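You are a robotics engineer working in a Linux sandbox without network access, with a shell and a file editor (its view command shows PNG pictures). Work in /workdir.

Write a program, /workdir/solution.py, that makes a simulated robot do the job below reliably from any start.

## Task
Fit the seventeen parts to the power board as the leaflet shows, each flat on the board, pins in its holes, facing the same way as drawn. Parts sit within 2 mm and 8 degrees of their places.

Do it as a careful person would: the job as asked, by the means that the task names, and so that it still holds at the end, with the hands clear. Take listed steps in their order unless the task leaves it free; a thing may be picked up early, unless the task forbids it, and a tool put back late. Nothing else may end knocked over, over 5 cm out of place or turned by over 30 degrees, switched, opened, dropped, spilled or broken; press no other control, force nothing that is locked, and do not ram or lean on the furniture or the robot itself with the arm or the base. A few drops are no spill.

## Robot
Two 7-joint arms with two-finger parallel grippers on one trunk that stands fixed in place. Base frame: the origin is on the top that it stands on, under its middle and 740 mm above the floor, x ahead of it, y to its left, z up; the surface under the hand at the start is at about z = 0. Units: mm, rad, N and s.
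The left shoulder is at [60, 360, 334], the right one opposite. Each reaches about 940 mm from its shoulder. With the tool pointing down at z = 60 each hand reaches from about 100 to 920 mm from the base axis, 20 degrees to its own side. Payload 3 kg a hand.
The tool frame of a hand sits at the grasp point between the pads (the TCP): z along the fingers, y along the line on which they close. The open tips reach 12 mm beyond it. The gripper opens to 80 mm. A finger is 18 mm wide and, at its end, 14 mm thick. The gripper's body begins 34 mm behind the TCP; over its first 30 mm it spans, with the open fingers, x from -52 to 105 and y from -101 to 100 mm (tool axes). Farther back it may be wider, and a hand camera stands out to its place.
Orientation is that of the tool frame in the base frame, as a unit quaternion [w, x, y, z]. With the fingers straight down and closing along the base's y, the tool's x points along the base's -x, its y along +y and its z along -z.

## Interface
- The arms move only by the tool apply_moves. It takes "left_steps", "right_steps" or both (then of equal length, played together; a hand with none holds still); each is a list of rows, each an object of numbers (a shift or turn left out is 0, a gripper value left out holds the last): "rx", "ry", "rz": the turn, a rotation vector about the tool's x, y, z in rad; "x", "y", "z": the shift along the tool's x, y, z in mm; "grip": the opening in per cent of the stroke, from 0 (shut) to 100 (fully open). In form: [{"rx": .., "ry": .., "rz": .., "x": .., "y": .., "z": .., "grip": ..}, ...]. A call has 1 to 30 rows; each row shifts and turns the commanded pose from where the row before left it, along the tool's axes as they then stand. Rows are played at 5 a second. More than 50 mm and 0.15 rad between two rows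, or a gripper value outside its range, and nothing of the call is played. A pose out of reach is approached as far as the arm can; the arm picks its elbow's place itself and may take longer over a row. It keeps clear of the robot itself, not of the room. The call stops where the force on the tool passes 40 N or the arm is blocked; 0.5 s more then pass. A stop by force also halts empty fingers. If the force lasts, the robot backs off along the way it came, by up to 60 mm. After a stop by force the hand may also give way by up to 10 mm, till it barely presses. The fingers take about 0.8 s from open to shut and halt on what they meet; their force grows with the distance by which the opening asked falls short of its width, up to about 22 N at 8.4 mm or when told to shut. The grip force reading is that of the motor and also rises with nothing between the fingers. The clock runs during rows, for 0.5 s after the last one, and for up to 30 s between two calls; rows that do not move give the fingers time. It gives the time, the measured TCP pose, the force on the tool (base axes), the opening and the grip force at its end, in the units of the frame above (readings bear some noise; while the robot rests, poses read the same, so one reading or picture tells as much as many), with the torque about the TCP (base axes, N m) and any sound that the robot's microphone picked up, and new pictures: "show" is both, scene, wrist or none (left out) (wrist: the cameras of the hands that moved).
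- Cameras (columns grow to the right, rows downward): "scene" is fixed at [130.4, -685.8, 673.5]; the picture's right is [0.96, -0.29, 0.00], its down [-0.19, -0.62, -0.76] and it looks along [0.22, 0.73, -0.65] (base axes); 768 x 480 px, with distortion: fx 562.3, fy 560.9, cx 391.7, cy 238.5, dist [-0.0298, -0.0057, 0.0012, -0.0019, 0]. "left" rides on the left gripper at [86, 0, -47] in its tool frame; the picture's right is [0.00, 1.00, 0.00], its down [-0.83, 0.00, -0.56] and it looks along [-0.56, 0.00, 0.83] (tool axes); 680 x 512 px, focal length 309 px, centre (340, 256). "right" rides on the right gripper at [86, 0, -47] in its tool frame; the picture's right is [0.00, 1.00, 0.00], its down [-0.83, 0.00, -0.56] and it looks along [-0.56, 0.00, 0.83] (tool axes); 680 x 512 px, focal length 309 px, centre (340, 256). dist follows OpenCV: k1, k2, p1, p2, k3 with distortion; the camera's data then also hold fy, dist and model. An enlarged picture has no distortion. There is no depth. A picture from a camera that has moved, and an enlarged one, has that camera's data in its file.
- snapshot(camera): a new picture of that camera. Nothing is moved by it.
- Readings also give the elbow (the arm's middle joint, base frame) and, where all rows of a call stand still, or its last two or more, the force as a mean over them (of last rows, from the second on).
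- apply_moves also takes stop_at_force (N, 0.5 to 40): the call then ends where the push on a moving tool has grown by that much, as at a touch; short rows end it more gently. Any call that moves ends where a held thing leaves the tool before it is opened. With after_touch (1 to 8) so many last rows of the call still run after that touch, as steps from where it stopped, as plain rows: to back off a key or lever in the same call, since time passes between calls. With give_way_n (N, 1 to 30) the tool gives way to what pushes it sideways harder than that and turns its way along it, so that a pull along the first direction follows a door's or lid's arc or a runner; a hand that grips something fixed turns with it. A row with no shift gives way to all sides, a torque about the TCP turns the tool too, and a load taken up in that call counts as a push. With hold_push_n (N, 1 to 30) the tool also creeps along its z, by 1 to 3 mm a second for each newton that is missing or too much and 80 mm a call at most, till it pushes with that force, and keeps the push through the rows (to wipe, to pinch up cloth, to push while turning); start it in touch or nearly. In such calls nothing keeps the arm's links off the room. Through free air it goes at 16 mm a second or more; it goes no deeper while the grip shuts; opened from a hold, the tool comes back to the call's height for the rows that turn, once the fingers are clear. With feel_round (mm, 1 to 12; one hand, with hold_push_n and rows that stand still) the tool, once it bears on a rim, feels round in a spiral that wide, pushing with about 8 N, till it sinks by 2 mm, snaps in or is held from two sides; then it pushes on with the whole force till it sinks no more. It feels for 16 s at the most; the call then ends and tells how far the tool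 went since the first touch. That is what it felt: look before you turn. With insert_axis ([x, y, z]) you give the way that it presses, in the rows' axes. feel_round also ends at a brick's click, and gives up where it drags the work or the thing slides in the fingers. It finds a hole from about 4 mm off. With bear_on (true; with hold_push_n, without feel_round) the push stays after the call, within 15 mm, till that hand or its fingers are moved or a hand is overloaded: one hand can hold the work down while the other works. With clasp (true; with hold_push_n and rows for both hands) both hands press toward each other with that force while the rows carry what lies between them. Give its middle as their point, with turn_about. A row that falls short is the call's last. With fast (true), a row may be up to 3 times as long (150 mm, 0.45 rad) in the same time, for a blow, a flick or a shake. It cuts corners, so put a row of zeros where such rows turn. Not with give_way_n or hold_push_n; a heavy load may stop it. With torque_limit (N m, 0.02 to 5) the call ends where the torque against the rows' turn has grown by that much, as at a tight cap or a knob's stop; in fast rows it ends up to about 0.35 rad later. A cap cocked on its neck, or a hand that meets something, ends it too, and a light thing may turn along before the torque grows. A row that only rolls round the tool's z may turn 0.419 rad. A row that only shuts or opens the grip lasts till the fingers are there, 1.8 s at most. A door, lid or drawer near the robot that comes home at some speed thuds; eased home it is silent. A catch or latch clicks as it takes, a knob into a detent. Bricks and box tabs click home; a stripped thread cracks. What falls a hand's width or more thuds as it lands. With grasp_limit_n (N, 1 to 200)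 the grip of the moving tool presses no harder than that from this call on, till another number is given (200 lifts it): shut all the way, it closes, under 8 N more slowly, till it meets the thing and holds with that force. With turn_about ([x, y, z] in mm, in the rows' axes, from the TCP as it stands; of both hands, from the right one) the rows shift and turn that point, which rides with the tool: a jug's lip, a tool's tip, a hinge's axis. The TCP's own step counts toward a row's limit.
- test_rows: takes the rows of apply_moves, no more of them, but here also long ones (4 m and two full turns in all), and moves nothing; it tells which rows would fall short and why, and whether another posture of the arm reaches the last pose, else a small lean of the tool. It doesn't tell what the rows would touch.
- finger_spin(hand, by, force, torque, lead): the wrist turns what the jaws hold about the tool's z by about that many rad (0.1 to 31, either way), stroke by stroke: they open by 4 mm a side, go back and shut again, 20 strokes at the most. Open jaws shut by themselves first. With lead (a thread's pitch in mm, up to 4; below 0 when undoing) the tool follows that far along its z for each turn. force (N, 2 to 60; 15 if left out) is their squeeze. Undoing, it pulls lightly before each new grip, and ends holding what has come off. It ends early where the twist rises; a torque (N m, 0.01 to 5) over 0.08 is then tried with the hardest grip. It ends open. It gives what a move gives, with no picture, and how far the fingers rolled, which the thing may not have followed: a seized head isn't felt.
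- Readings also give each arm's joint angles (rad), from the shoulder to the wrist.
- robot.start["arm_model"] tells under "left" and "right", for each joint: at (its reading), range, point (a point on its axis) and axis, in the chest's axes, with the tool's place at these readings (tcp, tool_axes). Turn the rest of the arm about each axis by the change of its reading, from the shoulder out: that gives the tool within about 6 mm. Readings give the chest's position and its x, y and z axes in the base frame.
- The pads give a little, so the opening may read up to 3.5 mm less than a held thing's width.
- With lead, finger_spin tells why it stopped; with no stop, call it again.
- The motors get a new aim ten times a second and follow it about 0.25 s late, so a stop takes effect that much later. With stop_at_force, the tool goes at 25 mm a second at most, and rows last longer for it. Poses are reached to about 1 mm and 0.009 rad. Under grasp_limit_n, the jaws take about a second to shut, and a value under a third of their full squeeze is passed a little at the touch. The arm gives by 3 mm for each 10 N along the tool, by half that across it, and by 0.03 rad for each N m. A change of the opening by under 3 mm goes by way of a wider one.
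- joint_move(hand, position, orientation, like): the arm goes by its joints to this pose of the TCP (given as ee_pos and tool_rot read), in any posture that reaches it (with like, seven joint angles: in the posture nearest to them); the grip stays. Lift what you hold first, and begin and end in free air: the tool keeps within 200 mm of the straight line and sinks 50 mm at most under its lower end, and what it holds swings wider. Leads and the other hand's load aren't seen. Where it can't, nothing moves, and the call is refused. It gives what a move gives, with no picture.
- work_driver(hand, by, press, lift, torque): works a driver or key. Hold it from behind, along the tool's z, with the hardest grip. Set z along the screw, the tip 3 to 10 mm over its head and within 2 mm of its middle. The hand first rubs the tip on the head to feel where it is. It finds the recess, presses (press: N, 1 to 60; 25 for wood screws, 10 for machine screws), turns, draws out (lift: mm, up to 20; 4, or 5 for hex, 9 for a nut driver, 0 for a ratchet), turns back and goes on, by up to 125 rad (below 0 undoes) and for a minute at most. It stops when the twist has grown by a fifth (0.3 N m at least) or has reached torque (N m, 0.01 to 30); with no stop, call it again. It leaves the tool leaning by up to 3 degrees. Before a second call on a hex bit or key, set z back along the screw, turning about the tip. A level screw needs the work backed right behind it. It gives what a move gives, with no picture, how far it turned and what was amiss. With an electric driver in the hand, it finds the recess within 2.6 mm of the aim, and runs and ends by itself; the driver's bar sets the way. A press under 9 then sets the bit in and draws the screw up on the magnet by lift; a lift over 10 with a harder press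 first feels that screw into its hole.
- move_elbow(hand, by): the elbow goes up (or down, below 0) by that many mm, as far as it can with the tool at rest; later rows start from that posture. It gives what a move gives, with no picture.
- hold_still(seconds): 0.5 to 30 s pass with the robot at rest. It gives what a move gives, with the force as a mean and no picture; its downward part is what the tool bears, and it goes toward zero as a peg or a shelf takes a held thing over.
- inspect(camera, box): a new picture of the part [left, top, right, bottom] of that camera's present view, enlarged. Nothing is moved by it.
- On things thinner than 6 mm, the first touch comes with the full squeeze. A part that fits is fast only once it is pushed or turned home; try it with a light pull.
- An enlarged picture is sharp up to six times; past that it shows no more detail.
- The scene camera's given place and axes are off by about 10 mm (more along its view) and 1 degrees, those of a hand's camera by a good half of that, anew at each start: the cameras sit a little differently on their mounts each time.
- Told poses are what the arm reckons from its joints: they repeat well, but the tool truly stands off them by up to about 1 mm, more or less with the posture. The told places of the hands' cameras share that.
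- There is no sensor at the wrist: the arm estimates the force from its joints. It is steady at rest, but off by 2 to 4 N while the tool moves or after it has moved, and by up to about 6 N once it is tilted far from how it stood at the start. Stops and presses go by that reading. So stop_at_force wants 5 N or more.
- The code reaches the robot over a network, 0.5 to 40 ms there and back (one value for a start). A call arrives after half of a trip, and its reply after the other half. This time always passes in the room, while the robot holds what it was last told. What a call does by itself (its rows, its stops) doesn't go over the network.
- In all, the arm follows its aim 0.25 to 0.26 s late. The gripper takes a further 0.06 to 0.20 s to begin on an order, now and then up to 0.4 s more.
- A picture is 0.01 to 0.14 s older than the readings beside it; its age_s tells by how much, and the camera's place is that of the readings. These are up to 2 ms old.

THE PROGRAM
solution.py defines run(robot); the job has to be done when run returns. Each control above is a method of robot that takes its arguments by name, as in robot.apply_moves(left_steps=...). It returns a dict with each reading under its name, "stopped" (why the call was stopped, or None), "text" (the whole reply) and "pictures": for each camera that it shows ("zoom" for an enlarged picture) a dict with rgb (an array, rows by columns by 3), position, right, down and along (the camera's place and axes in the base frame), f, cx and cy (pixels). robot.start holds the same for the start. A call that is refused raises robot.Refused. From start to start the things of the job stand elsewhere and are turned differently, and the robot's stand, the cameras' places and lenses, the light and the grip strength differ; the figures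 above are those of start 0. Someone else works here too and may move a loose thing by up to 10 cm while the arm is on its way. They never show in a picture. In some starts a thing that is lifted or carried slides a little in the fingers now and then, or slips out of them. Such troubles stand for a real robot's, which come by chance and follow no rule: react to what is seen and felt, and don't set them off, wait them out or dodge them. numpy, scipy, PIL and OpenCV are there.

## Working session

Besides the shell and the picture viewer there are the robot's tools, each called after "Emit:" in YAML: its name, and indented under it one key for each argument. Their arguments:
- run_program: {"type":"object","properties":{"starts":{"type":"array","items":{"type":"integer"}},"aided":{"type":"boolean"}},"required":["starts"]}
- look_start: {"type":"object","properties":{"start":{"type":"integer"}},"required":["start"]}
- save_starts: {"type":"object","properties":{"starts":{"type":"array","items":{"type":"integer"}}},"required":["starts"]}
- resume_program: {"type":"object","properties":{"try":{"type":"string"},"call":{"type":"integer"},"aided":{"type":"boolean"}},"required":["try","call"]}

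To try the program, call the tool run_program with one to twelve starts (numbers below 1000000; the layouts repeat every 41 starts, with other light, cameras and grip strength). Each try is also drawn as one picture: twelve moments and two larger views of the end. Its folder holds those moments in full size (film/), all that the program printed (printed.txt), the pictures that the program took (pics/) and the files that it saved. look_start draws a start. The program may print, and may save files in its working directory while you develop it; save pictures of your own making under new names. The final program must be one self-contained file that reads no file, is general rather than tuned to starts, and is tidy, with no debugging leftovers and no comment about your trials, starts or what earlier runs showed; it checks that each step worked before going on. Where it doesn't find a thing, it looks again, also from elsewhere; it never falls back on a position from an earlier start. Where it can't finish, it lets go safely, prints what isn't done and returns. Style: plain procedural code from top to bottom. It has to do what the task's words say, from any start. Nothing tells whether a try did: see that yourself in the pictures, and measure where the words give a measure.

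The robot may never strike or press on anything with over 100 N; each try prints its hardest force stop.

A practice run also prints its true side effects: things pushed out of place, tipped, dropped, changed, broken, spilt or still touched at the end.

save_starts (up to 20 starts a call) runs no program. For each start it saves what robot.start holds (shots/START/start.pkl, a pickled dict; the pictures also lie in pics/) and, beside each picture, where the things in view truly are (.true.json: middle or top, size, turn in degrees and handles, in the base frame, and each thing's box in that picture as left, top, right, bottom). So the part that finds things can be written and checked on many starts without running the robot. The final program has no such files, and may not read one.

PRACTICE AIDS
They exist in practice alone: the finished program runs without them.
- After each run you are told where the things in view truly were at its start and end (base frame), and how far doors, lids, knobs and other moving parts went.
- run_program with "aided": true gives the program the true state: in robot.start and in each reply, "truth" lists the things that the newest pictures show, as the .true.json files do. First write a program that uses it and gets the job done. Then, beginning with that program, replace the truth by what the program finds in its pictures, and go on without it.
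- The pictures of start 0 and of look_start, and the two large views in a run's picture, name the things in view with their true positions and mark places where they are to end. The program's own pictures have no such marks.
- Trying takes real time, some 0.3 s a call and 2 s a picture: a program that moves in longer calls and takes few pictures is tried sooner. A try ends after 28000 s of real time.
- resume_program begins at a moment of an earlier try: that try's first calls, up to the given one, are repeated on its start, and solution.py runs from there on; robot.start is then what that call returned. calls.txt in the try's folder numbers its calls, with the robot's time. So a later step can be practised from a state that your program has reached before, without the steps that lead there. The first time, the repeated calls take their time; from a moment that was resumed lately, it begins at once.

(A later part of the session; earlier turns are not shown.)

```bash
cd /workdir; cat src/30_models.py src/50_look.py
```

```text
# ---------------------------------------------------------------- what the things look like

def holes_for(places):
    return np.array([(x + dx, y + dy, 0.0) for kind, x, y in places for dx, dy in PINS[kind]]).reshape(-1, 3)


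def block(paint, xs, ys, zs):
    """A box-shaped solid; a single number stands for a width about the middle."""
    return paint, grid(*[(-span / 2, span / 2) if np.isscalar(span) else span for span in (xs, ys, zs)])


def drum(paint, rings, centre=(0, 0), angles=np.arange(0, 360, 15)):
    """An upright round solid through rings given as radius and height."""
    return paint, np.array([(centre[0] + radius * np.cos(angle), centre[1] + radius * np.sin(angle), height)
                            for radius, height in rings for angle in np.radians(angles)])


def ring_piece(paint, first, last, half_depth, half_width):
    """The piece of the choke's upright ring between two angles from its top."""
    section = drum(paint, [(1, 0)], angles=np.arange(0, 360, 30))[1] * (half_depth, half_width, 0) + (7.6, 0, 0)
    ends = frame((0, 0, 14.25)) @ spin(1, np.radians([first - 90, last - 90]))
    return paint, apply(ends, section).reshape(-1, 3)


def cushion(paint, width, depth, zs, rim):
    """A box-shaped solid with its edges taken off."""
    inner = (width - 2 * rim, depth - 2 * rim, (zs[0] + rim, zs[1] - rim))
    spans = [(width, *inner[1:]), (inner[0], depth, inner[2]), (*inner[:2], zs)]
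    return paint, np.vstack([block(paint, *span)[1] for span in spans])


LEAFLET_LEAN = spin(1, 31 * DEGREE)
LEAFLET_DRAWINGS = [(90, 190, 202, 247), (-22, 67, 197, 250), (-202, -122, 205, 242), (70, 157, 97, 137),
                    (-42, 67, 105, 157), (-155, -75, 100, 137), (70, 157, 8, 32), (-45, 45, 32, 70), (-186, -85, 18, 79)]
SOLIDS = {
    "buzzer": [drum("black", [(8.5, 0), (8.5, 11.9)]), drum("any", [(1.6, 10), (1.6, 11.95)])],
    "white socket": [block("ivory", 22, 9.8, (0, 12.8)), block("dim ivory", 20.2, 8, (11, 12.85))],
    "red socket": [block("red", 14, 9.8, (0, 12.8)), block("dim red", 12.2, 8, (11, 12.85))],
    "terminal block": [block("green", 22.8, 12.9, (0, 17))]
    + [block("black", (x - 2.3, x + 2.3), (-6.5, -4), (2.9, 9.4)) for x in (-7.5, 0, 7.5)]
    + [drum("metal", [(2.7, 15), (2.7, 17.05)], (x, 0), np.arange(0, 360, 30)) for x in (-7.5, 0, 7.5)],
    "relay": [block("black", 15.5, 28.7, (0, 16.8)), block("white", 15.2, (9.6, 14.1), (15, 16.85)),
              block("print", 13, (-11, 7), (15, 16.85))],
    "choke": [block("cream", 22, 15.8, (0, 2.7))]
    + [ring_piece("enamel", first, first + 32, 2.8, 2.8) for first in (-32, 0, 148, 180)]
    + [ring_piece("copper", side + first, side + first + 31, 4.0, 6.5)
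       for side in (0, 180) for first in (31, 60, 89, 118)],
    "film capacitor": [block("yellow", 11.3, 25.8, (0, 20.9))],
    "transformer": [block("black", 30.9, 23.7, (0, 6.6)), block("black", 34.7, 11.9, (6.6, 31.4)),
                    cushion("yellow", 22.3, 25.4, (9, 28.3), 1.2), drum("dot", [(2.3, 25), (2.3, 28.4)], (-6, 10.2))],
    "can capacitor": [drum("blue", [(10.2, 0), (11, 1.1), (11, 30.6), (10, 32)]),
                      drum("metal", [(8.7, 30), (8.7, 32.05)]),
                      drum("stripe", [(11.08, 4.9), (11.08, 30.7), (10.1, 32.1), (6.4, 4.9), (6.4, 32.1)],
                           angles=np.linspace(-119, -61, 5))],
    "heat sink": [block("metal", 34, 2.8, (0, 37.8)), block("black", 10, (-5.5, 0), (6, 15))]
    + [block("metal", (x - 0.65, x + 0.65), 13.7, (0, 37.8)) for x in (-16.9, -12.75, -8.6, 8.6, 12.75, 16.9)],
    "board": [block("black", 284, 160, (-24, -12)), block("board", 236, 144, (-12, 0))],
    "pad": [block("metal", 166, 159, (-18, -8)), block("foam", 160, 153, (-13, 0))],
    "leaflet": [(paint, apply(LEAFLET_LEAN, corners)) for paint, corners in [block("paper", (0, 1), 424, (3, 305))]
                + [block("drawing", (-0.2, 0.5), span[:2], span[2:]) for span in LEAFLET_DRAWINGS]],
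}
TELLING_PAINTS = {"pin": 2.5, "dot": 3.0, "white": 2.0, "stripe": 2.0}
ROUND_KINDS = ("buzzer", "can capacitor")
POLAR_KINDS = ("terminal block", "relay", "transformer", "can capacitor", "heat sink")
SIZES = {kind: np.ptp(np.vstack([corners for _, corners in SOLIDS[kind]]), axis=0) for kind in SOLIDS}
MIDDLES = {kind: np.array([0, 0, SIZES[kind][2] / 2 * (kind in PINS)]) for kind in SOLIDS}

# Boxes that the hands keep out of, in each thing's own axes.
BOUNDS = {kind: [(frame(MIDDLES[kind]), SIZES[kind] / 2, 0.0)] for kind in PINS}
BOUNDS["board"] = [box((-142, 142), (-80, 80), (-24, -12)), box((-126, 126), (-72, 72), (-12, 0))] + [
    box((x - 3, x + 3), (y - 3, y + 3), (-12, -5), margin=2.5) for x, y in grid((-133, 133), (-66, 66))] + [
    box((side * 108, side * 126), (-72, 72), (0, 2)) for side in (1, -1)]
BOUNDS["pad"] = [box((-83, 83), (-79.5, 79.5), (-18, -8)), box((-80, 80), (-76.5, 76.5), (-18, 0))]
BOUNDS["leaflet"] = [box((0, 3), (-212, 212), (0, 305), LEAFLET_LEAN), box((0, 190), (-212, 212), (0, 2))]

# For each paint: the hue and how far it strays (degrees), then the ranges of saturation and of brightness.
PAINTS = {
    "any": (0, 180, 0.0, 1.0, 0.0, 99.0), "pin": (0, 180, 0.0, 1.0, 0.0, 99.0),
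    "table": (0, 180, 0.0, 0.07, 0.62, 1.2), "foam": (352, 12, 0.2, 0.48, 0.6, 2.5),
    "board": (152, 12, 0.3, 1.0, 0.5, 1.6), "paper": (0, 180, 0.0, 0.25, 0.8, 3.0),
    "drawing": (140, 25, 0.22, 1.0, 0.15, 2.0), "metal": (0, 180, 0.0, 0.25, 0.1, 9.0),
    "black": (0, 180, 0.0, 0.3, 0.0, 0.85), "print": (0, 180, 0.0, 0.25, 0.0, 9.0),
    "white": (0, 180, 0.0, 0.2, 1.15, 9.0), "ivory": (42, 36, 0.11, 0.22, 0.8, 9.0),
    "cream": (35, 22, 0.14, 0.35, 0.45, 9.0), "red": (3, 10, 0.55, 1.0, 0.5, 9.0),
    "dot": (3, 10, 0.55, 1.0, 0.5, 9.0), "green": (116, 20, 0.34, 1.0, 0.4, 9.0),
    "yellow": (44, 8, 0.48, 1.0, 0.5, 9.0), "blue": (224, 14, 0.36, 1.0, 0.3, 9.0),
    "dim ivory": (42, 60, 0.06, 0.35, 0.2, 9.0), "dim red": (3, 12, 0.5, 1.0, 0.05, 1.4),
    "copper": (22, 13, 0.4, 1.0, 0.12, 9.0), "enamel": (132, 25, 0.28, 1.0, 0.12, 9.0),
    "stripe": (0, 180, 0.0, 0.2, 0.8, 9.0),
}
PAINT_NAMES = list(PAINTS)
PAINT_WORTH = np.float32([{"any": 0, "pin": 0, "metal": 0.15, "print": 0.5}.get(name, 1) for name in PAINTS])
GROUND_BRIGHTNESS = {"table": 1.0, "foam": 1.75, "board": 0.95}


def sphere_points(count):
    """Directions spread evenly over the sphere."""
    height, angle = (np.arange(count) + 0.5) * 2 / count - 1, np.arange(count) * np.pi * (3 - 5 ** 0.5)
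    return np.c_[np.sqrt(1 - height ** 2) * np.cos(angle), np.sqrt(1 - height ** 2) * np.sin(angle), height]


DIRECTIONS = sphere_points(400)


def build_model(kind):
    """Points spread over the faces and along the edges of a thing's solids, and the planes that bound them."""
    pins = [drum("pin", [(0.55, 1), (0.55, -3.3), (0.1, -PIN_LENGTH)], pin, np.arange(0, 360, 45))
            for pin in PINS.get(kind, [])]
    spacing = 0.6 if kind in PINS else 4.0
    planes, faces, edges = [], [], []
    for paint, corners in SOLIDS[kind] + pins:
        hull, weight = ConvexHull(corners), TELLING_PAINTS.get(paint, 1)
        planes.append(np.unique(hull.equations.round(5), axis=0))
        triangles, normals = corners[hull.simplices], hull.equations[:, :3]
        sides = triangles[:, 1:] - triangles[:, :1]
        areas = np.cumsum(length(np.cross(sides[:, 0], sides[:, 1])) / 2)
        chosen = np.searchsorted(areas, np.arange(spacing ** 2, areas[-1], 3 * spacing ** 2 / weight))
        shares = np.outer(np.arange(len(chosen)), (0.7548777, 0.5698403)) % 1
        shares = np.where(shares.sum(1, keepdims=True) > 1, 1 - shares, shares)
        points = triangles[chosen, 0] + np.einsum("ni,nij->nj", shares, sides[chosen])
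        faces.append(np.c_[points, normals[chosen], np.full(len(chosen), PAINT_NAMES.index(paint))])
        for (one, corner), two in np.ndenumerate(hull.neighbors):
            bend = normals[one] @ normals[two]
            if one < two and {"drawing": 1, "print": 1, "stripe": 0.5}.get(paint, -1) < bend < 0.9999:
                start, end = np.delete(triangles[one], corner, 0)
                count = round(length(end - start) * weight / spacing)
                edges += [np.r_[start + (end - start) * (index + 0.5) / count, unit(end - start), normals[one],
                                normals[two], bend < 0.6] for index in range(count)]
    body = np.vstack([corners for _, corners in SOLIDS[kind]])
    edges = np.array(edges)
    body = np.vstack([body[ConvexHull(body).vertices], edges[edges[:, 2] >= 0][::len(edges) // 70 + 1, :3]])
    return SimpleNamespace(planes=np.vstack(planes), starts=np.cumsum([0] + [len(own) for own in planes[:-1]]),
                           faces=np.vstack(faces), edges=edges, body=body, spacing=spacing, sketches={},
                           tips=np.reshape([(*pin, -PIN_LENGTH) for pin in PINS.get(kind, [])], (-1, 3)))


def in_sight(model, points, eye):
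    """Which of the points no solid of the model hides from the eye."""
    rates = unit(eye - points) @ model.planes[:, :3].T + 1e-9
    reach = -(points @ model.planes[:, :3].T + model.planes[:, 3] + 0.02) / rates
    enter = np.maximum.reduceat(np.where(rates < 0, reach, 0), model.starts, 1)
    leave = np.minimum.reduceat(np.where(rates > 0, reach, np.inf), model.starts, 1)
    return (np.maximum(enter, 0) >= leave).all(1)


def outline(model, eye):
    """The edge points that show from the eye, each with its direction."""
    toward = eye - model.edges[:, :3]
    one, two = (model.edges[:, 6:9] * toward).sum(1) > 0, (model.edges[:, 9:12] * toward).sum(1) > 0
    edges = model.edges[(one != two) | (one & (model.edges[:, 12] > 0)), :6]
    return edges[in_sight(model, edges[:, :3], eye)]


def sketch(model, eye, count):
    """So many points on the edges and on the faces that show from the eye, with their whole length and area."""
    edges = outline(model, eye)
    faces = model.faces[((eye - model.faces[:, :3]) * model.faces[:, 3:6]).sum(1) > 0]
    faces = faces[in_sight(model, faces[:, :3], eye)]
    lengths = np.cumsum(length(np.cross(edges[:, 3:6], unit(eye - edges[:, :3])))) * model.spacing
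    # A face that is seen at a glancing angle mirrors what is behind it, so its paint counts for little.
    areas = np.cumsum(np.maximum((faces[:, 3:6] * unit(eye - faces[:, :3])).sum(1) - 0.25, 0)) * 4.5 * model.spacing ** 2
    shares = (np.arange(count) + 0.5) / count
    edges, faces = edges[np.searchsorted(lengths, shares * lengths[-1])], faces[np.searchsorted(areas, shares * areas[-1])]
    return np.c_[edges, faces[:, :3], faces[:, 6], np.tile((lengths[-1], areas[-1]), (count, 1))].astype(np.float32).T


# ---------------------------------------------------------------- looking

def hands_for(point):
    """The hands in the order in which they suit a place; the one at work is favoured."""
    def unease(hand):
        working = apart(tool(hand), links(hand, PARKED)[6])[0] > 10
        return abs(length(point[:2] - (60, 360 * SIDE[hand])) - 500) - 150 * working
    return sorted(HANDS, key=unease)


def look(hand, point, span, distance, judge, target=None):
    """Takes the camera to the reachable view of the point that the judge likes best, and takes a picture."""
    heading = np.arctan2(-tool(hand)[0, 1], tool(hand)[1, 1])
    yaw, tilt, right, down, stretch = grid(np.radians(np.arange(0, 360, 30)), np.radians((0, 17, 34)), (-0.45, 0, 0.45),
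                                           (-0.35, -0.05), (1.0, 1.5)).T
    goals = spin(2, heading + yaw) @ FINGERS_DOWN @ spin(1, tilt)
    cameras = goals @ cell.mounts[hand]
    toward = -(cameras[:, :3, :3] @ unit(np.c_[right, down, np.ones_like(right)])[..., None])[..., 0]
    goals[:, :3, 3] = point + toward * distance * stretch[:, None] - cameras[:, :3, 3]
    shift, turn = apart(goals, tool(hand))
    boxes, sight = obstacles(), point + toward[:, None] * np.geomspace(14, distance, 14)[:, None]
    hidden = np.clip(8 - point_gaps(sight, obstacles(target)).min((1, 2)), 0, 8) / 8
    fingered = np.maximum(down + span / 2 / (distance * stretch) - 0.3, 0)
    costs = judge(goals, toward) + 0.5 * turn + shift / 500 + 3 * hidden + 8 * fingered + 2 * (stretch - 1)
    for batch in np.array_split(np.argsort(costs), 12):
        batch = batch[box_gaps(goals[batch], hand_boxes(width_of(hand)), boxes).min(1) > 18]
        if len(batch):
            joints, effort = postures(hand, goals[batch], boxes)
            for index in np.argsort(effort + costs[batch])[:2]:
                if np.isfinite(effort[index]) and go(hand, joints[index]):
                    return take_picture(hand, point, span)
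    return None


def fresh_view(point, pictures, height, gap):
    """A judge that likes views from that high an angle which lie the gap away from those of the pictures."""
    def judge(goals, toward):
        costs = 3 * np.abs(np.arcsin(np.clip(toward[:, 2], -1, 1)) - height)
        for picture in pictures:
            between = np.arccos(np.clip(toward @ unit(camera_of(picture)[:3, 3] - point), -1, 1))
            costs += 6 * np.maximum(gap - between, 0)
        return costs
    return judge


def hole_matches(picture, plate, shift, reach):
    """For each hole in the picture, how much the board or pad round its expected place looks like one, every 0.25 mm."""
    half = int((reach + 3) * 4)
    offsets = np.dstack([*np.meshgrid(*[np.arange(-half, half + 1) / 4] * 2), np.zeros((2 * half + 1,) * 2)]) + shift
    radius = np.hypot(*np.mgrid[-12:13, -12:13]) / 4
    pattern = np.select([radius < 1.1, radius < 2.3], [0, 1], 0.25 if plate.kind == "board" else 1)
    pattern, red, matches = cv2.GaussianBlur(np.float32(pattern), (0, 0), 1.2), np.float32(picture.rgb[..., 0]), {}
    for index, hole in enumerate(plate.holes):
        if np.all(np.abs(pixels(picture, apply(plate.pose, hole + shift)) - (340, 256)) < (328, 244)):
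            flat = cv2.remap(red, np.float32(pixels(picture, apply(plate.pose, offsets + hole))), None, cv2.INTER_CUBIC)
            matches[index] = cv2.matchTemplate(flat, pattern, cv2.TM_CCOEFF_NORMED)
    return matches


def peak(match):
    """The offset in mm of a match's best place from its middle, and its height."""
    row, column = np.add(np.unravel_index(match[1:-1, 1:-1].argmax(), match[1:-1, 1:-1].shape), 1)
    fine = [(after - before) / 2 / max(2 * here - before - after, abs(after - before), 1e-6)
            for before, here, after in (match[row, column - 1:column + 2], match[row - 1:row + 2, column])]
    return np.r_[(np.add((column, row), fine) - len(match) // 2) / 4, 0], match[row, column]


def find_holes(picture, plate, reach):
    """The holes that show in the picture: their places on the board or pad, and in the picture."""
    matches = hole_matches(picture, plate, np.zeros(3), reach)
    if len(matches) < 2:
        return np.zeros((0, 3)), np.zeros((0, 2))
    votes = sum(cv2.dilate(np.maximum(match, 0) ** 4, np.ones((5, 5))) for match in matches.values())
    shift = peak(cv2.GaussianBlur(votes, (0, 0), 2))[0]
    peaks = {index: peak(match) for index, match in hole_matches(picture, plate, shift, 2.5).items()}
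    good = [index for index in peaks if peaks[index][1] > 0.65]
    seen = plate.holes[good] + shift + np.reshape([peaks[index][0] for index in good], (-1, 3))
    return plate.holes[good], pixels(picture, apply(plate.pose, seen))


def calibrate(hand, guess):
    """Finds how the hand's camera sits, and the board's pose as this arm reckons it, from views of the holes."""
    def errors(values):
        cell.mounts[hand] = CAMERA_MOUNT @ frame(values[:3], values[3:6])
        board.pose = guess @ frame(values[6:9], values[9:])
        misses = [(pixels(picture, apply(board.pose, holes)) - spots).ravel() for picture, holes, spots in found]
        return np.concatenate(misses + [values / [4, 4, 4, 0.01, 0.01, 0.01, 30, 30, 0.12, 0.002, 0.002, 0.1]])

    def judge(goals, toward):
        costs = 3 * np.abs(toward[:, 2] - 0.93)
        for picture, _, _ in found:
            costs += 4 * np.maximum(1.1 - apart(goals, picture.tool)[1], 0)
            costs += np.abs(goals[:, 2, 2] - picture.tool[2, 2]) < 0.08
        return costs

    found, values = [], np.zeros(12)
    board = cell.boards[hand] = SimpleNamespace(kind="board", pose=guess, holes=holes_for(PLACES))
    for _ in range(7):
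        picture = look(hand, guess[:3, 3], 190, 240, judge) if len(found) < 4 else None
        if picture is None:
            break
        holes, spots = find_holes(picture, board, 18)
        if len(holes) >= 14:
            found.append((picture, holes, spots))
            values = least_squares(errors, values, loss="soft_l1", f_scale=0.7, x_scale="jac").x
            errors(values)
    return len(found) >= 3


def fit_holes(picture, plate, slack):
    """The pose of the board or pad as its holes in the picture give it, and how many of them bear that out."""
    def errors(change):
        misses = pixels(picture, apply(nudged(plate.kind, plate.pose, change), holes)) - spots
        return np.r_[misses.ravel(), change / slack]

    holes, spots = find_holes(picture, plate, 3 * slack[0])
    fit = least_squares(errors, np.zeros(6), loss="soft_l1", f_scale=0.7, x_scale=slack)
    count = (length(fit.fun[:-6].reshape(-1, 2)) < 1.5).sum()
    return nudged(plate.kind, plate.pose, fit.x * (count > 1)), count


def fit_fixture(kind, views, about, xs, ys, yaws):
    """The best fit of a fixture among level poses about the given one."""
    choices = grid(xs, ys, [0], [0], [0], np.radians(yaws))
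    poses = search(kind, about @ frame(choices[:, :3], choices[:, 3:]), views, np.array([10, 10, 0, 0, 0, 0.08]))
    pose = polish(kind, poses[0], views, (9, 9, 0.01, 1e-5, 1e-5, 0.1))
    return SimpleNamespace(kind=kind, pose=pose, holes=holes_for(PLACES if kind == "board" else []),
                           doubt=3.0 if kind == "leaflet" else 0.5)


def is_over(pad, points, margin=0.0):
    return np.all(np.abs(apply(inverse(pad.pose), points))[..., :2] < np.add((80, 76.5), margin), -1)


def find_pad(hand, pad):
    """Finds just where a foam pad lies now, since it slides easily, and which kit's holes it has."""
    centre, steps = np.r_[pad.pose[:2, 3], FOAM_TOP], range(-100, 101, 20)
    picture = look(hand, centre, 250, 250, fresh_view(centre, [], 70 * DEGREE, 0))
    if picture is None:
        return
    view = prepare(picture, [thing for thing in cell.fixtures if thing is not pad], centre, 1000, 1.2)
    rough = fit_fixture("pad", [view], frame(centre, turn_of(pad.pose) * (0, 0, 1)), steps, steps, range(-36, 37, 12))
    kits = [SimpleNamespace(kind="pad", pose=rough.pose, holes=holes_for(kit)) for kit in KITS]
    poses, counts = zip(*[fit_holes(picture, kit, (3, 3, 0.1, 1e-4, 1e-4, 0.03)) for kit in kits])
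    if max(counts) > 5:
        shift = poses[np.argmax(counts)] @ inverse(pad.pose)
        for thing in [part for part in cell.parts if is_over(pad, middle_of(part))] + [pad]:
            thing.pose = shift @ thing.pose
        pad.holes = kits[np.argmax(counts)].holes
        map_ground()


def find_pads_near(hand, point):
    for pad in cell.fixtures[1:3]:
        if is_over(pad, point, 45):
            find_pad(hand, pad)


def wide_picture(hand, y):
    """A picture of the whole table from high up; it also gives the colour cast of the hand's camera."""
    joints, effort = postures(hand, (frame((330, y, 400)) @ FINGERS_DOWN @ spin(1, 14 * DEGREE))[None], obstacles())
    if np.isfinite(effort[0]):
        go(hand, joints[0])
    picture = take_picture(hand)
    colours = cv2.blur(picture.rgb[:330, 120:560].astype(np.float32), (5, 5))[::3, ::3].reshape(-1, 3) + 1
    usual = np.median(colours, 0)
    for _ in range(4):
        usual = np.median(colours[np.argsort(length(np.log(colours / usual)))[:len(colours) // 3]], 0)
    cell.tints[hand] = usual
    return picture


def fit_board(pictures):
    views = [prepare(picture, []) for picture in pictures]
    return fit_fixture("board", views, frame((0, 0, BOARD_TOP)), range(140, 520, 20), range(-660, 661, 20),
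                       range(-120, -59, 12))


def fit_surroundings(pictures, board):
    """Finds the foam pad on each side of the board and the leaflet behind it."""
    views = [prepare(picture, [board]) for picture in pictures]
    under, level = frame([(*board.pose[:2, 3], height) for height in (0, FOAM_TOP)])
    things = [fit_fixture("pad", views, level, range(-120, 121, 20), side * np.arange(200, 381, 20), range(-126, -53, 12))
              for side in (1, -1)]
    things.append(fit_fixture("leaflet", views, under, range(90, 260, 15), range(-160, 161, 20), range(-24, 25, 6)))
    cell.fixtures = [board] + things
    map_ground()


def set_up():
    """Finds the board, the pads and the leaflet and calibrates both cameras; tells whether that worked."""
    cell.unknown = [box((150, 700), (-1200, 1200), (0, 290))]
    for hand in HANDS:
        draw_back(hand)
    pictures = [wide_picture("right", -150)]
    board = fit_board(pictures)
    pictures.append(wide_picture("right", np.clip(board.pose[1, 3] - 130, -630, 0)))
    fit_surroundings(pictures, fit_board(pictures))
    board = cell.fixtures[0]
    cell.wall = board.pose[0, 3] + 395
    cell.unknown = [box((150, 900), (board.pose[1, 3] + 610, 1500), (0, 200))]
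    if not calibrate("right", board.pose) or not calibrate("left", cell.boards["right"].pose):
        return False
    pictures.append(wide_picture("left", np.clip(board.pose[1, 3] + 130, -120, 60)))
    board.pose = frame((cell.boards["left"].pose - cell.boards["right"].pose)[:3, 3] / 2) @ cell.boards["right"].pose
    fit_surroundings(pictures, board)
    return True


def look_over(point, span=250, height=75 * DEGREE):
    """Two steep pictures of the table round a point, from one hand."""
    for hand in hands_for(point):
        pictures = []
        for _ in range(2):
            fresh = fresh_view(point, pictures, height, 32 * DEGREE)
            picture = look(hand, point, span, 300, lambda goals, toward: fresh(goals, toward) + 2 * goals[:, 0, 1] ** 2)
            pictures += [picture] * (picture is not None)
        if pictures:
            return pictures
    return []
```

```bash
cd /workdir; cat src/40_vision.py src/55_find.py
```

```text
# ---------------------------------------------------------------- pictures

def camera_of(picture):
    return picture.tool @ cell.mounts[picture.hand]


def pixels(picture, points):
    """Where the points show in the picture."""
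    local = apply(inverse(camera_of(picture)), points)
    return local[..., :2] / np.maximum(local[..., 2:], 1.0) * picture.focal + picture.centre


def rays(picture, places):
    """The directions, in the base frame, in which the picture's pixels look; each is 1 deep."""
    flat = (np.asarray(places, float) - picture.centre) / picture.focal
    return np.concatenate([flat, np.ones_like(flat[..., :1])], -1) @ camera_of(picture)[:3, :3].T


def on_level(picture, places, height):
    """The points at that height that the pixels show."""
    eye, directions = camera_of(picture)[:3, 3], rays(picture, places)
    return eye + directions * (height - eye[2]) / np.minimum(directions[..., 2:], -1e-3)


def take_picture(hand, point=None, span=0.0):
    """A picture from the hand's camera: its whole view, or enlarged so that it is span high round the point."""
    picture = SimpleNamespace(hand=hand, tool=tool(hand), opening=width_of(hand), focal=309.0, centre=(340, 256))
    if point is None:
        shot = cell.robot.snapshot(camera=hand)["pictures"][hand]
    else:
        depth = apply(inverse(camera_of(picture)), point)[2]
        half = np.array([340, 256]) * np.clip(picture.focal * span / depth / 512, 1 / 6, 0.99)
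        middle = np.clip(pixels(picture, point), half, (680, 512) - half)
        shot = cell.robot.inspect(camera=hand, box=np.r_[middle - half, middle + half].tolist())["pictures"]["zoom"]
    picture.rgb, picture.focal, picture.centre = shot["rgb"], shot["f"], np.array([shot["cx"], shot["cy"]]) - 0.5
    return picture


def backdrop(view, things):
    """For each pixel, the paint and the distance of the nearest known thing: table, fixture, part or robot."""
    rows, columns = view.rgb.shape[:2]
    places = np.stack(np.meshgrid(np.arange(columns), np.arange(rows)), -1)
    eye, directions = camera_of(view)[:3, 3], unit(rays(view, places)).astype(np.float32)
    distance = eye[2] / np.maximum(-directions[..., 2], 1e-3)
    paints = np.full((rows, columns), PAINT_NAMES.index("table"))
    solids = [(paint, thing.pose, corners) for thing in things for paint, corners in SOLIDS[thing.kind]
              if thing.kind not in PINS]
    boxes = [(thing.pose @ pose, half, 0.7) for thing in things if thing.kind in PINS
             for pose, half, _ in BOUNDS[thing.kind]]
    boxes += [(view.tool @ pose, half, margin + 0.5) for pose, half, margin in finger_boxes(view.opening)]
    boxes += [(pose, half, 0.85 * margin) for pose, half, margin in furniture()[2:] if margin < 100]
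    solids += [("any", pose, grid(*zip(-half - margin, half + margin))) for pose, half, margin in boxes]
    for paint, pose, corners in solids:
        corners = apply(pose, corners)
        spots = pixels(view, corners)
        (left, top), (right, bottom) = np.clip([spots.min(0), spots.max(0) + 2], 0, (columns, rows)).astype(int)
        if left < right and top < bottom:
            window = np.s_[top:bottom, left:right]
            planes = np.unique(ConvexHull(corners - eye).equations.round(4), axis=0).astype(np.float32)
            rates = np.moveaxis(directions[window] @ planes[:, :3].T, 2, 0) + 1e-9
            reach = -planes[:, 3, None, None] / rates
            enter = np.where(rates < 0, reach, 0).max(0)
            hit = (enter > 0) & (enter < np.where(rates > 0, reach, np.inf).min(0)) & (enter < distance[window])
            distance[window][hit], paints[window][hit] = enter[hit], PAINT_NAMES.index(paint)
    return paints, distance


def paint_misses(colours, shade):
    """How far each pixel's colour is from each paint; from 1 on, it is not that paint, even in that deep a shade."""
    hue, saturation, brightness = cv2.split(cv2.cvtColor(colours, cv2.COLOR_RGB2HSV))
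    level = np.log(brightness + 0.02)
    misses = []
    for own_hue, stray, pale, deep, dark, light in PAINTS.values():
        miss = np.maximum(float(np.log(dark * shade + 1e-3)) - level, level - float(np.log(light))) / 0.25
        miss = np.maximum(miss, np.maximum(pale - saturation, saturation - deep) / 0.12)
        misses.append(np.maximum(miss, (np.abs(np.abs(np.abs(hue - own_hue) - 180) - 180) - stray) / 10))
    return np.maximum(np.array(misses, np.float32), 0)


def slopes(colours, blur):
    """The colours' slopes along the columns and the rows, in units of the picture's grain."""
    smooth = np.log(cv2.GaussianBlur(colours, (0, 0), blur) + 0.3)
    across, down = cv2.Scharr(smooth, -1, 1, 0, scale=1 / 32), cv2.Scharr(smooth, -1, 0, 1, scale=1 / 32)
    grain = 1.5 * np.median(np.sqrt((across ** 2 + down ** 2).sum(2))[::3, ::3]) + 0.004
    return across / grain, down / grain


def edge_field(colours):
    """The thin edges of a picture: their strength times the cosine and the sine of twice their angle."""
    across, down = slopes(colours, 0.7)
    field = np.dstack([(down ** 2 - across ** 2).sum(2), -2 * (across * down).sum(2)])
    strength, angle = np.sqrt(length(field)), np.arctan2(-field[..., 1], -field[..., 0]) / 2
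    thin = cv2.Canny(*[np.int16(100 * strength * wave(angle)) for wave in (np.cos, np.sin)], 80, 160, L2gradient=True)
    return (unit(field) * ((thin > 0) * strength ** 2 / (strength ** 2 + 2.0))[..., None]).astype(np.float32)


def prepare(picture, things, point=None, reach=50.0, grain=0.4, lenient=False):
    """A piece of the picture round the point, with its edges and with what speaks for and against each paint."""
    view = SimpleNamespace(**vars(picture))
    if point is not None:
        scale = picture.focal / apply(inverse(camera_of(picture)), point)[2]
        limits = np.array(picture.rgb.shape[1::-1])
        low = np.clip(pixels(picture, point) - reach * scale, 0, limits - 24).astype(int)
        high = np.clip(pixels(picture, point) + reach * scale, low + 24, limits).astype(int)
        zoom = min(1 / (scale * grain), 1.0)
        view.rgb = cv2.resize(picture.rgb[low[1]:high[1], low[0]:high[0]].astype(np.float32), None, fx=zoom, fy=zoom,
                              interpolation=cv2.INTER_AREA)
        view.focal, view.centre = picture.focal * zoom, (picture.centre - low + 0.5) * zoom - 0.5
    view.paints, view.distance = backdrop(view, things)
    colours = (view.rgb / cell.tints[picture.hand]).astype(np.float32)
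    expected = np.array([GROUND_BRIGHTNESS.get(name, 0) for name in PAINTS])[view.paints]
    if (expected > 0).mean() > 0.05:
        colours /= np.float32(np.quantile(colours.max(2)[expected > 0] / expected[expected > 0], 0.55) + 1e-3)
    misses = paint_misses(cv2.GaussianBlur(colours, (0, 0), 0.7), 0.4 if lenient else 1.0)
    matches = np.maximum(1 - misses, 0)
    bare = np.take_along_axis(matches, view.paints[None], 0)
    evidence = matches * (1 - bare) - (1 - matches) * np.clip(misses / 3, bare, 1)
    view.evidence = np.minimum(evidence, PAINT_WORTH[:, None, None])
    borders = cv2.morphologyEx(view.paints.astype(np.uint8), cv2.MORPH_GRADIENT, np.ones((5, 5)))
    busy = (borders > 0) | ~np.isin(view.paints, [PAINT_NAMES.index(name) for name in ("table", "foam")])
    field = edge_field(colours) * np.where(busy, 0.9 if lenient else 0.5, 1).astype(np.float32)[..., None]
    blurred = [cv2.GaussianBlur(field, (0, 0), blur) * blur * 2.6 for blur in (4.0, 2.0, 1.0)]
    view.fields = [field / np.maximum(length(field), 1)[..., None] for field in blurred]
    view.colours = colours
    return view


# ---------------------------------------------------------------- matching models to pictures

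def agreement(kind, poses, views, level):
    """How well the views agree with a thing in each pose, and the most that they could; level 0 is rough, 3 exact."""
    model, middle = cell.models[kind], MIDDLES[kind]
    scores, ideal = np.zeros(len(poses)), np.zeros(len(poses))
    for view in views:
        local = inverse(camera_of(view)) @ poses
        eyes = -np.einsum("nij,ni->nj", local[:, :3, :3], local[:, :3, 3])
        if level == 3:
            drawn = np.array([sketch(model, eye, 500) for eye in eyes])
        else:
            used, which = np.unique(((eyes - middle) @ DIRECTIONS.T).argmax(1), return_inverse=True)
            for index in set(used) - set(model.sketches):
                model.sketches[index] = sketch(model, middle + 400 * model.spacing * DIRECTIONS[index], 120)
            drawn = np.array([model.sketches[index][:, ::3 - level] for index in used])[which]
        turn, shift = local[:, :3, :3].astype(np.float32), local[:, :3, 3:].astype(np.float32)
        edges, along, faces = turn @ drawn[:, :3] + shift, turn @ drawn[:, 3:6], turn @ drawn[:, 6:9] + shift
        (edge_spots, edge_seen), (face_spots, face_seen) = spots_of(view, edges), spots_of(view, faces)
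        right, down = (along[:, :2] * edges[:, 2:] - edges[:, :2] * along[:, 2:]).swapaxes(0, 1)
        field = view.fields[min(level, 2)].reshape(-1, 2).take(edge_spots, 0)
        lined = (field[..., 0] * (right ** 2 - down ** 2) + field[..., 1] * 2 * right * down) / (right ** 2 + down ** 2 + 1e-9)
        paints = drawn[:, 9].astype(np.int32)
        painted = view.evidence.take(paints * view.paints.size + face_spots)
        edge_weight, face_weight = drawn[:, 10, 0], drawn[:, 11, 0] * 0.15 / model.spacing
        scores += edge_weight * ((lined - 0.25) * edge_seen).mean(1) + face_weight * (painted * face_seen).mean(1)
        shown = 0.3 + 0.7 * np.maximum(edge_seen.mean(1), face_seen.mean(1))
        ideal += shown * (0.75 * edge_weight + face_weight * PAINT_WORTH[paints].mean(1))
    return scores / len(views), ideal / len(views)


def spots_of(view, points):
    """The pixel numbers of points given in the camera's axes, and whether they are in the view and not hidden."""
    rows, columns = view.paints.shape
    scale = np.float32(view.focal) / np.maximum(points[:, 2], 1)
    column = (points[:, 0] * scale + np.float32(view.centre[0] + 0.5)).astype(np.int32)
    row = (points[:, 1] * scale + np.float32(view.centre[1] + 0.5)).astype(np.int32)
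    inside = (column > 0) & (column < columns) & (row > 0) & (row < rows)
    spots = (row * columns + column) * inside
    return spots, inside & ((points ** 2).sum(1) < (view.distance.take(spots) + 5) ** 2)


def map_ground():
    """Notes the least and the greatest height of the ground near each mm: for bodies, and for pins, which sink in."""
    heights = np.zeros((2400, 1000), np.uint8)
    tops = [apply(plate.pose @ pose, half * [(1, 1, 1), (1, -1, 1), (-1, -1, 1), (-1, 1, 1)])
            for plate in cell.fixtures[:3] for pose, half, _ in BOUNDS[plate.kind]]
    for corners in sorted(tops, key=lambda corners: corners[:, 2].mean()):
        cv2.fillConvexPoly(heights, np.int32(np.round(corners[:, :2] + (200, 1200))), round(corners[:, 2].mean()))
    pierced = heights * (heights != FOAM_TOP)
    for board in cell.fixtures[:1]:
        columns, rows = np.int32(np.round(apply(board.pose, board.holes)[:, :2] + (200, 1200))).T
        pierced[rows, columns] = 0
    cell.ground = np.array([[cv2.erode(layer, np.ones((size, size))), cv2.dilate(heights, np.ones((5, 5)))]
                            for layer, size in ((heights, 5), (pierced, 15))])


def ground_at(points, layer=0):
    columns, rows = np.moveaxis(np.clip(points[..., :2] + (200.5, 1200.5), 0, (999, 2399)).astype(int), -1, 0)
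    return cell.ground[layer].reshape(2, -1).take(rows * 1000 + columns, 1)


def lowered(kind, poses):
    """The poses moved up or down until the part touches what is under it."""
    if kind not in PINS:
        return poses
    body, pins = apply(poses, cell.models[kind].body), apply(poses, cell.models[kind].tips)
    rises = np.maximum((ground_at(body) - body[..., 2]).max(-1), (ground_at(pins, 1) - pins[..., 2]).max(-1))
    poses = poses.copy()
    poses[:, 2, 3] += np.clip(0, *rises)
    return poses


def nudged(kind, poses, changes):
    """The poses shifted and turned about the thing's middle, along the base's axes."""
    result = frame(turn=changes[..., 3:]) @ poses
    result[..., :3, 3] += apply(poses, MIDDLES[kind]) + changes[..., :3] - apply(result, MIDDLES[kind])
    return result


def levelled(kind, pose):
    """The pose turned onto the side of the part that it is nearest to lying on."""
    up = pose[:3, np.abs(pose[2, :3]).argmax()]
    axis = np.cross(up * np.sign(up[2]), (0, 0, 1))
    return nudged(kind, pose, np.r_[0, 0, 0, unit(axis) * np.arcsin(length(axis))])


def mismatch(kind, poses, pose):
    """The distance of the middles and the angle between poses, where a half turn that changes nothing doesn't count."""
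    first, second = poses @ frame(MIDDLES[kind]), pose @ frame(MIDDLES[kind])
    distance, angle = apart(first, second)
    if kind == "buzzer":
        angle = np.arccos(np.clip(first[..., :3, 2] @ second[:3, 2], -1, 1))
    elif kind not in POLAR_KINDS:
        angle = np.minimum(angle, apart(first, second @ spin(2, np.pi))[1])
    return distance, angle


def quality_of(kind, pose, views):
    return np.divide(*agreement(kind, pose[None], views, 3))[0]


def lead_of(kind, poses, scores):
    """By how much the best pose beats those that are turned otherwise."""
    return scores.max() - scores[mismatch(kind, poses, poses[scores.argmax()])[1] > 0.5].max(initial=0)


def best_of(kind, poses, views):
    return poses[agreement(kind, poses, views, 3)[0].argmax()]


def best_few(kind, poses, scores, count, distance, angle):
    """The best poses that differ from each other by the distance or the angle."""
    poses, kept = poses[np.argsort(-scores)[:1500]], []
    while len(poses) and len(kept) < count:
        kept.append(poses[0])
        distances, angles = mismatch(kind, poses, poses[0])
        poses = poses[(distances > distance) | (angles > angle)]
    return np.array(kept)


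def climb(kind, poses, views, level, spread, rounds, resting=True):
    """Improves each pose by trying ever smaller random changes."""
    for index in range(rounds):
        changes = cell.random.normal(size=(len(poses), 24, 6)) * spread * 0.8 ** index
        changes *= cell.random.random(changes.shape) < 0.6
        changes[:, 0] = 0
        tried = nudged(kind, poses[:, None], changes).reshape(-1, 4, 4)
        tried = lowered(kind, tried) if resting else tried
        scores = agreement(kind, tried, views, level)[0].reshape(len(poses), -1)
        poses = tried.reshape(len(poses), -1, 4, 4)[np.arange(len(poses)), scores.argmax(1)]
    return poses, scores.max(1)


def search(kind, seeds, views, spread, resting=True):
    """The few poses near the seeds that agree best with the views."""
    seeds = lowered(kind, seeds) if resting else seeds
    poses = best_few(kind, seeds, agreement(kind, seeds, views, 0)[0], 24, 2.5 * spread[0], 0.45)
    poses = best_few(kind, *climb(kind, poses, views, 0, spread, 4, resting), 10, spread[0], 0.25)
    poses = best_few(kind, *climb(kind, poses, views, 1, spread * 0.5, 5, resting), 4, spread[0], 0.25)
    return best_few(kind, *climb(kind, poses, views, 2, spread * 0.25, 4, False), 3, spread[0], 0.25)


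def polish(kind, pose, views, slack=(3, 3, 3, 0.2, 0.2, 0.2), reaches=(3, 2, 1.5, 1, 1)):
    """Draws the model's edges onto the nearest edges in the views; slack is how far the given pose may be off."""
    model, total, steps = cell.models[kind], np.zeros(6), np.arange(-7, 7.1, 0.5)
    outlines = [outline(model, apply(inverse(pose), camera_of(view)[:3, 3])) for view in views]
    for reach in reaches:
        normal = np.diag(1 / np.square(slack))
        pull = -normal @ total
        for view, edges in zip(views, outlines):
            if not hasattr(view, "slopes"):
                view.slopes = slopes(view.colours, 0.7)
            points = apply(pose, edges[:, :3])
            spots = pixels(view, points)
            across = unit(pixels(view, apply(pose, edges[:, :3] + 0.1 * edges[:, 3:])) - spots) @ [(0, 1), (-1, 0)]
            line = (spots[:, None] + steps[:, None] * across[:, None]).astype(np.float32)
            right, down = (cv2.remap(slope, line, None, cv2.INTER_CUBIC) for slope in view.slopes)
            cosine, sine = across.T[:, :, None, None]
            strength = np.maximum(length(right * cosine + down * sine) - length(down * cosine - right * sine), 0)
            before, here, after = strength[:, :-2], strength[:, 1:-1], strength[:, 2:]
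            worth = (here > before) * (here >= after) * here ** 2 / (here ** 2 + 6) * np.exp(-(steps[1:-1] / reach) ** 2 / 2)
            at = np.arange(len(points)), worth.argmax(1)
            offsets = steps[1:-1][at[1]] + 0.25 * (after - before)[at] / np.maximum((2 * here - before - after)[at], 1e-6)
            weights = worth[at] * spots_of(view, apply(inverse(camera_of(view)), points).T[None])[1][0] * 0.5
            moves = np.stack([((pixels(view, points + 0.1 * axis) - spots) * across).sum(1) * 10 for axis in np.eye(3)], 1)
            rates = np.c_[moves, np.cross(points - apply(pose, MIDDLES[kind]), moves)]
            normal += rates.T @ (rates * weights[:, None])
            pull += rates.T @ (np.clip(offsets, -8, 8) * weights)
        change = np.linalg.solve(normal, pull)
        pose, total = nudged(kind, pose, change), total + change
    return pose


def quarter_turns(kind):
    """The ways to turn a part onto another of its sides."""
    turns = frame(turn=Rotation.create_group("O").as_rotvec())
    return np.concatenate([turns @ roll for roll in spin(2, np.radians((0, 30, 60) if kind in ROUND_KINDS else (0,)))])


def view_merits(kind, pose, views):
    """Each view's agreement with the pose, and the most that it could be, where each view may be off by about a mm."""
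    shifted = [polish(kind, pose, [view], (0.1, 0.1, 0.1, 1e-3, 1e-3, 1e-3), (3, 2, 1)) for view in views]
    return [np.mean(agreement(kind, np.array([pose, own]), [view], 3), 1) for own, view in zip(shifted, views)]


def rolled_can(pose, views, trust=0.0):
    """A can's pose rolled to where its pins show and where blue is lacking on its side and top rim, and its lead."""
    kind, angles = "can capacitor", np.radians(np.arange(-180, 180, 4))
    rings = [((0, -11, height), (0, -1, 0), 0.4, 1) for height in (10, 24)] + [((0, -9.8, 32), (0, 0, 1), 0.2, 2)]
    scores = -trust * np.minimum(np.abs(angles), 1)
    for view in views:
        poses = polish(kind, pose, [view], (0.5, 0.5, 0.5, 1e-3, 1e-3, 1e-3), (5, 3, 2, 1)) @ spin(2, angles)
        local, blue = inverse(camera_of(view)) @ poses, 0
        for place, normal, glancing, weight in rings:
            points = apply(local, place)
            (spots,), (seen,) = spots_of(view, points.T[None])
            facing = np.clip(3 * (-(unit(points) * (local[:, :3, :3] @ normal)).sum(1) - glancing), 0, 1)
            blue += weight * facing * seen * view.evidence[PAINT_NAMES.index("blue")].take(spots)
        scores += (agreement(kind, poses, [view], 3)[0] - sum(np.roll(blue, by) for by in range(-7, 8))) / len(views)
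    poses = pose @ spin(2, angles)
    return poses[scores.argmax()], lead_of(kind, poses, scores)


def fit_part(kind, views, point, reach=10.0, guess=None):
    """The part of that kind near the point as the views show it, with its score and its lead over other poses."""
    middle, turns = frame(MIDDLES[kind]), quarter_turns(kind)
    spread = np.array([2.5, 2.5, 2.5, 0.2, 0.2, 0.2])
    rests = (spin(2, np.radians((0, 22, 45, 68)))[:, None] @ turns).reshape(-1, 4, 4) @ inverse(middle)
    steps = np.linspace(-reach, reach, int(reach / 2.5) + 1)
    seeds = (frame(point + grid(steps, steps, [0]))[:, None] @ rests).reshape(-1, 4, 4)
    poses = [polish(kind, pose, views) for pose in [*search(kind, seeds, views, spread), guess] if pose is not None]
    best = best_of(kind, np.array(poses), views)
    alike = np.abs(np.abs(turns[:, :3, :3]) @ SIZES[kind] - SIZES[kind]).max(1) < 5.5
    alike = np.abs(turns[:, 2, 2]) > 0.9 if kind in ROUND_KINDS else alike
    flips, scores = climb(kind, best @ middle @ turns[alike] @ inverse(middle), views, 2, spread * 0.3, 3, False)
    others = [*best_few(kind, flips, scores, 4, 3, 0.4), *lowered(kind, levelled(kind, best)[None])]
    poses = np.array(poses + [polish(kind, pose, views) for pose in others])
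    merits = np.array([view_merits(kind, pose, views) for pose in poses])
    scores, ideal = merits.mean(1).T
    hovers = np.abs(lowered(kind, poses) - poses)[:, 2, 3]
    scores -= np.clip(hovers - 2, 0, 5) * 0.05 * ideal
    index = scores.argmax()
    pose, lead = poses[index], lead_of(kind, poses, scores)
    if kind == "can capacitor":
        pose, own_lead = rolled_can(pose, views)
        lead = min(own_lead, scores[index] - scores[poses[:, :3, 2] @ pose[:3, 2] < 0.9].max(initial=0))
    shares = sorted(np.divide(*merits[index].T))
    quality = np.mean(shares + shares[1:2]) if len(views) > 2 else np.mean(shares + shares[:1]) * (len(views) / 2) ** 2
    if hovers[index] < 4:
        pose = polish(kind, lowered(kind, pose[None])[0], views, (1, 1, 0.06, 0.05, 0.05, 0.05), (3, 2, 1.5, 1))
    return SimpleNamespace(kind=kind, pose=pose, score=scores[index], quality=quality, lead=lead, doubt=0.5, place=None,
                           checked=False, laid=0)


# ---------------------------------------------------------------- finding the parts

# The paints that give parts away, the plainest first: how much of it must show, and the kinds that it may mean.
MARKS = {"yellow": (0.3, ["film capacitor", "transformer"]), "blue": (0.25, ["can capacitor"]),
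         "copper": (0.2, ["choke"]), "green": (0.3, ["terminal block"]), "red": (0.25, ["red socket"]),
         "ivory": (0.25, ["white socket"]), "metal": (0.17, ["heat sink"]), "black": (0.35, ["relay", "buzzer"])}
WORK_AREA = (290, 535)


def middle_of(part):
    return apply(part.pose, MIDDLES[part.kind])


def in_work_area(point):
    behind, aside, _ = apply(inverse(cell.fixtures[3].pose), point)
    return np.all(np.abs(point - cell.fixtures[0].pose[:3, 3])[:2] < WORK_AREA) and (behind < 2 or abs(aside) > 218)


def hints(picture):
    """The places where the picture shows something that may be a part: its paint, how plainly, and where."""
    view = prepare(picture, all_but(None), on_level(picture, (340, 256), 0), 1000, 0.7)
    scale = view.focal / np.median(view.distance)
    plain = np.isin(view.paints, [PAINT_NAMES.index(name) for name in ("table", "foam")])
    free = ~np.isin(view.paints, [PAINT_NAMES.index(name) for name in ("any", "paper", "drawing")])
    found = []
    for paint, (least, _) in MARKS.items():
        shown, size = view.evidence[PAINT_NAMES.index(paint)], 5 * scale
        if paint == "metal":
            shown, size = np.where(plain, length(view.fields[2]), 3 * shown), 10 * scale
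        heat = cv2.GaussianBlur(np.maximum(shown, 0) * free, (0, 0), size, borderType=cv2.BORDER_CONSTANT)
        heat -= cv2.blur(heat, (int(12 * size),) * 2)
        tops = (heat > 0.6 * least) & (heat == cv2.dilate(heat, np.ones((int(10 * scale) * 2 + 1,) * 2)))
        for row, column in np.argwhere(tops):
            point = camera_of(view)[:3, 3] + unit(rays(view, (column, row))) * (view.distance[row, column] - 12)
            if in_work_area(point):
                found.append((paint, heat[row, column] / least, point))
    return found


def views_of(point, pictures, things, reach=45.0, grain=0.5):
    """Up to three views of the point, all from the hand whose pictures show it best."""
    def room(picture):
        spot = pixels(picture, point)
        return np.minimum(spot, (680, 512) - spot).min()

    hand = max(HANDS, key=lambda hand: sum(np.clip(room(other), 0, 50) for other in pictures if other.hand == hand))
    ranked = sorted((other for other in pictures if other.hand == hand and room(other) > 10), key=room, reverse=True)
    return [prepare(picture, things, point, reach, grain) for picture in ranked[:3]]


def gap_to(point, things):
    return min((point_gaps(apply(inverse(thing.pose), point), BOUNDS[thing.kind]).min() for thing in things), default=99)


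def missing(kind):
    return sum(place[0] == kind for place in PLACES) - sum(part.kind == kind for part in cell.parts)


def times_refuted(part):
    return sum(kind == part.kind and length(point - middle_of(part)) < 12 for kind, point in cell.refuted)


def spot_parts(pictures, least):
    """Adds the missing parts that the pictures show, with at least that quality, to the known ones."""
    def belief(part):
        return part.quality - 0.15 * times_refuted(part)

    found = [hint for picture in pictures for hint in hints(picture)]
    tried, doubtful = [], []
    for paint, plainness, point in sorted(found, key=lambda hint: (hint[1] < 1, list(MARKS).index(hint[0]), -hint[1])):
        kinds = MARKS[paint][1]
        known = any(paint == other and length(point - place) < 12 for other, place in tried)
        likely = [part.kind for part in doubtful if belief(part) > 0.25 and plainness < 1]
        if known or not any(missing(kind) > likely.count(kind) for kind in kinds) or gap_to(point, cell.parts) < 5:
            continue
        tried.append((paint, point))
        views = views_of(point, pictures, all_but(None))
        if views:
            part = max((fit_part(kind, views, point) for kind in kinds), key=lambda part: part.score)
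            if in_work_area(middle_of(part)) and times_refuted(part) < 2 + 2 * (part.quality > 0.4):
                (cell.parts if belief(part) > 0.4 and missing(part.kind) else doubtful).append(part)
    for part in sorted(doubtful, key=belief, reverse=True):
        if part.quality > least and missing(part.kind) and gap_to(middle_of(part), cell.parts) > 4:
            cell.parts.append(part)


def survey():
    """Finds the pads and all the loose parts anew, over the whole work area; each time from other places."""
    centre = np.r_[cell.fixtures[0].pose[:2, 3], 10] + cell.random.uniform(-1, 1, 3) * (35, 60, 0) * bool(cell.parts)
    pictures = []
    for row, y in enumerate((420, 210, 0, -210, -420)):
        for x in (-95, 95)[::(-1) ** row]:
            pictures += look_over(centre + (x, y, 0))
        if row % 2:
            pad = cell.fixtures[1 + row // 2]
            find_pad(hands_for(pad.pose[:3, 3])[0], pad)
    cell.parts = [part for part in cell.parts if part.place]
    spot_parts(pictures, 0.06)


def look_again(point, sure=True):
    """Finds the loose parts near the point anew, and looks everywhere if one that was surely there is then missing."""
    count = len(cell.parts)
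    find_pads_near(hands_for(point)[0], point)
    pictures = look_over(point)
    cell.parts = [part for part in cell.parts if part.place or length(middle_of(part) - point) > 60]
    spot_parts(pictures, 0.22)
    if len(cell.parts) < count - (not sure):
        survey()


def seat_of(hand, place):
    """The pose in which a part sits rightly at its place, as that arm reckons."""
    return cell.boards[hand].pose @ frame((*place[1:], 0))


def open_places():
    return [place for place in PLACES if not any(part.place == place for part in cell.parts)]


def examine(hand, part):
    """Finds a part's pose from close by, and its place if it sits at one; tells whether it is where it was thought."""
    find_pads_near(hand, middle_of(part))
    point, views, seen, part.place = middle_of(part), [], part, None
    for height in np.radians((58, 52, 42, 42)):
        picture = look(hand, point, 85, 150, fresh_view(point, views, height, 58 * DEGREE), part)
        views += [prepare(picture, all_but(part), point, 42, lenient=ground_at(point)[1] > 20)] if picture else []
        if picture and len(views) > 1:
            seen = fit_part(part.kind, views, point, 8, seen.pose)
            if seen.quality < 0.1 or seen.lead > 13 and seen.quality > 0.3:
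                break
    if seen.quality < (0.15 if times_refuted(part) or part.laid else 0.3):
        cell.refuted += [(part.kind, point)] * (1 + (seen.quality < 0.1))
        look_again(point, part.quality > 0.3)
        return False
    part.pose, part.quality = seen.pose, seen.quality
    for place in open_places():
        distance, angle = mismatch(part.kind, part.pose, seat_of(hand, place))
        if place[0] == part.kind and distance < 2.4 and angle < 7 * DEGREE:
            part.place = place
    return True
```

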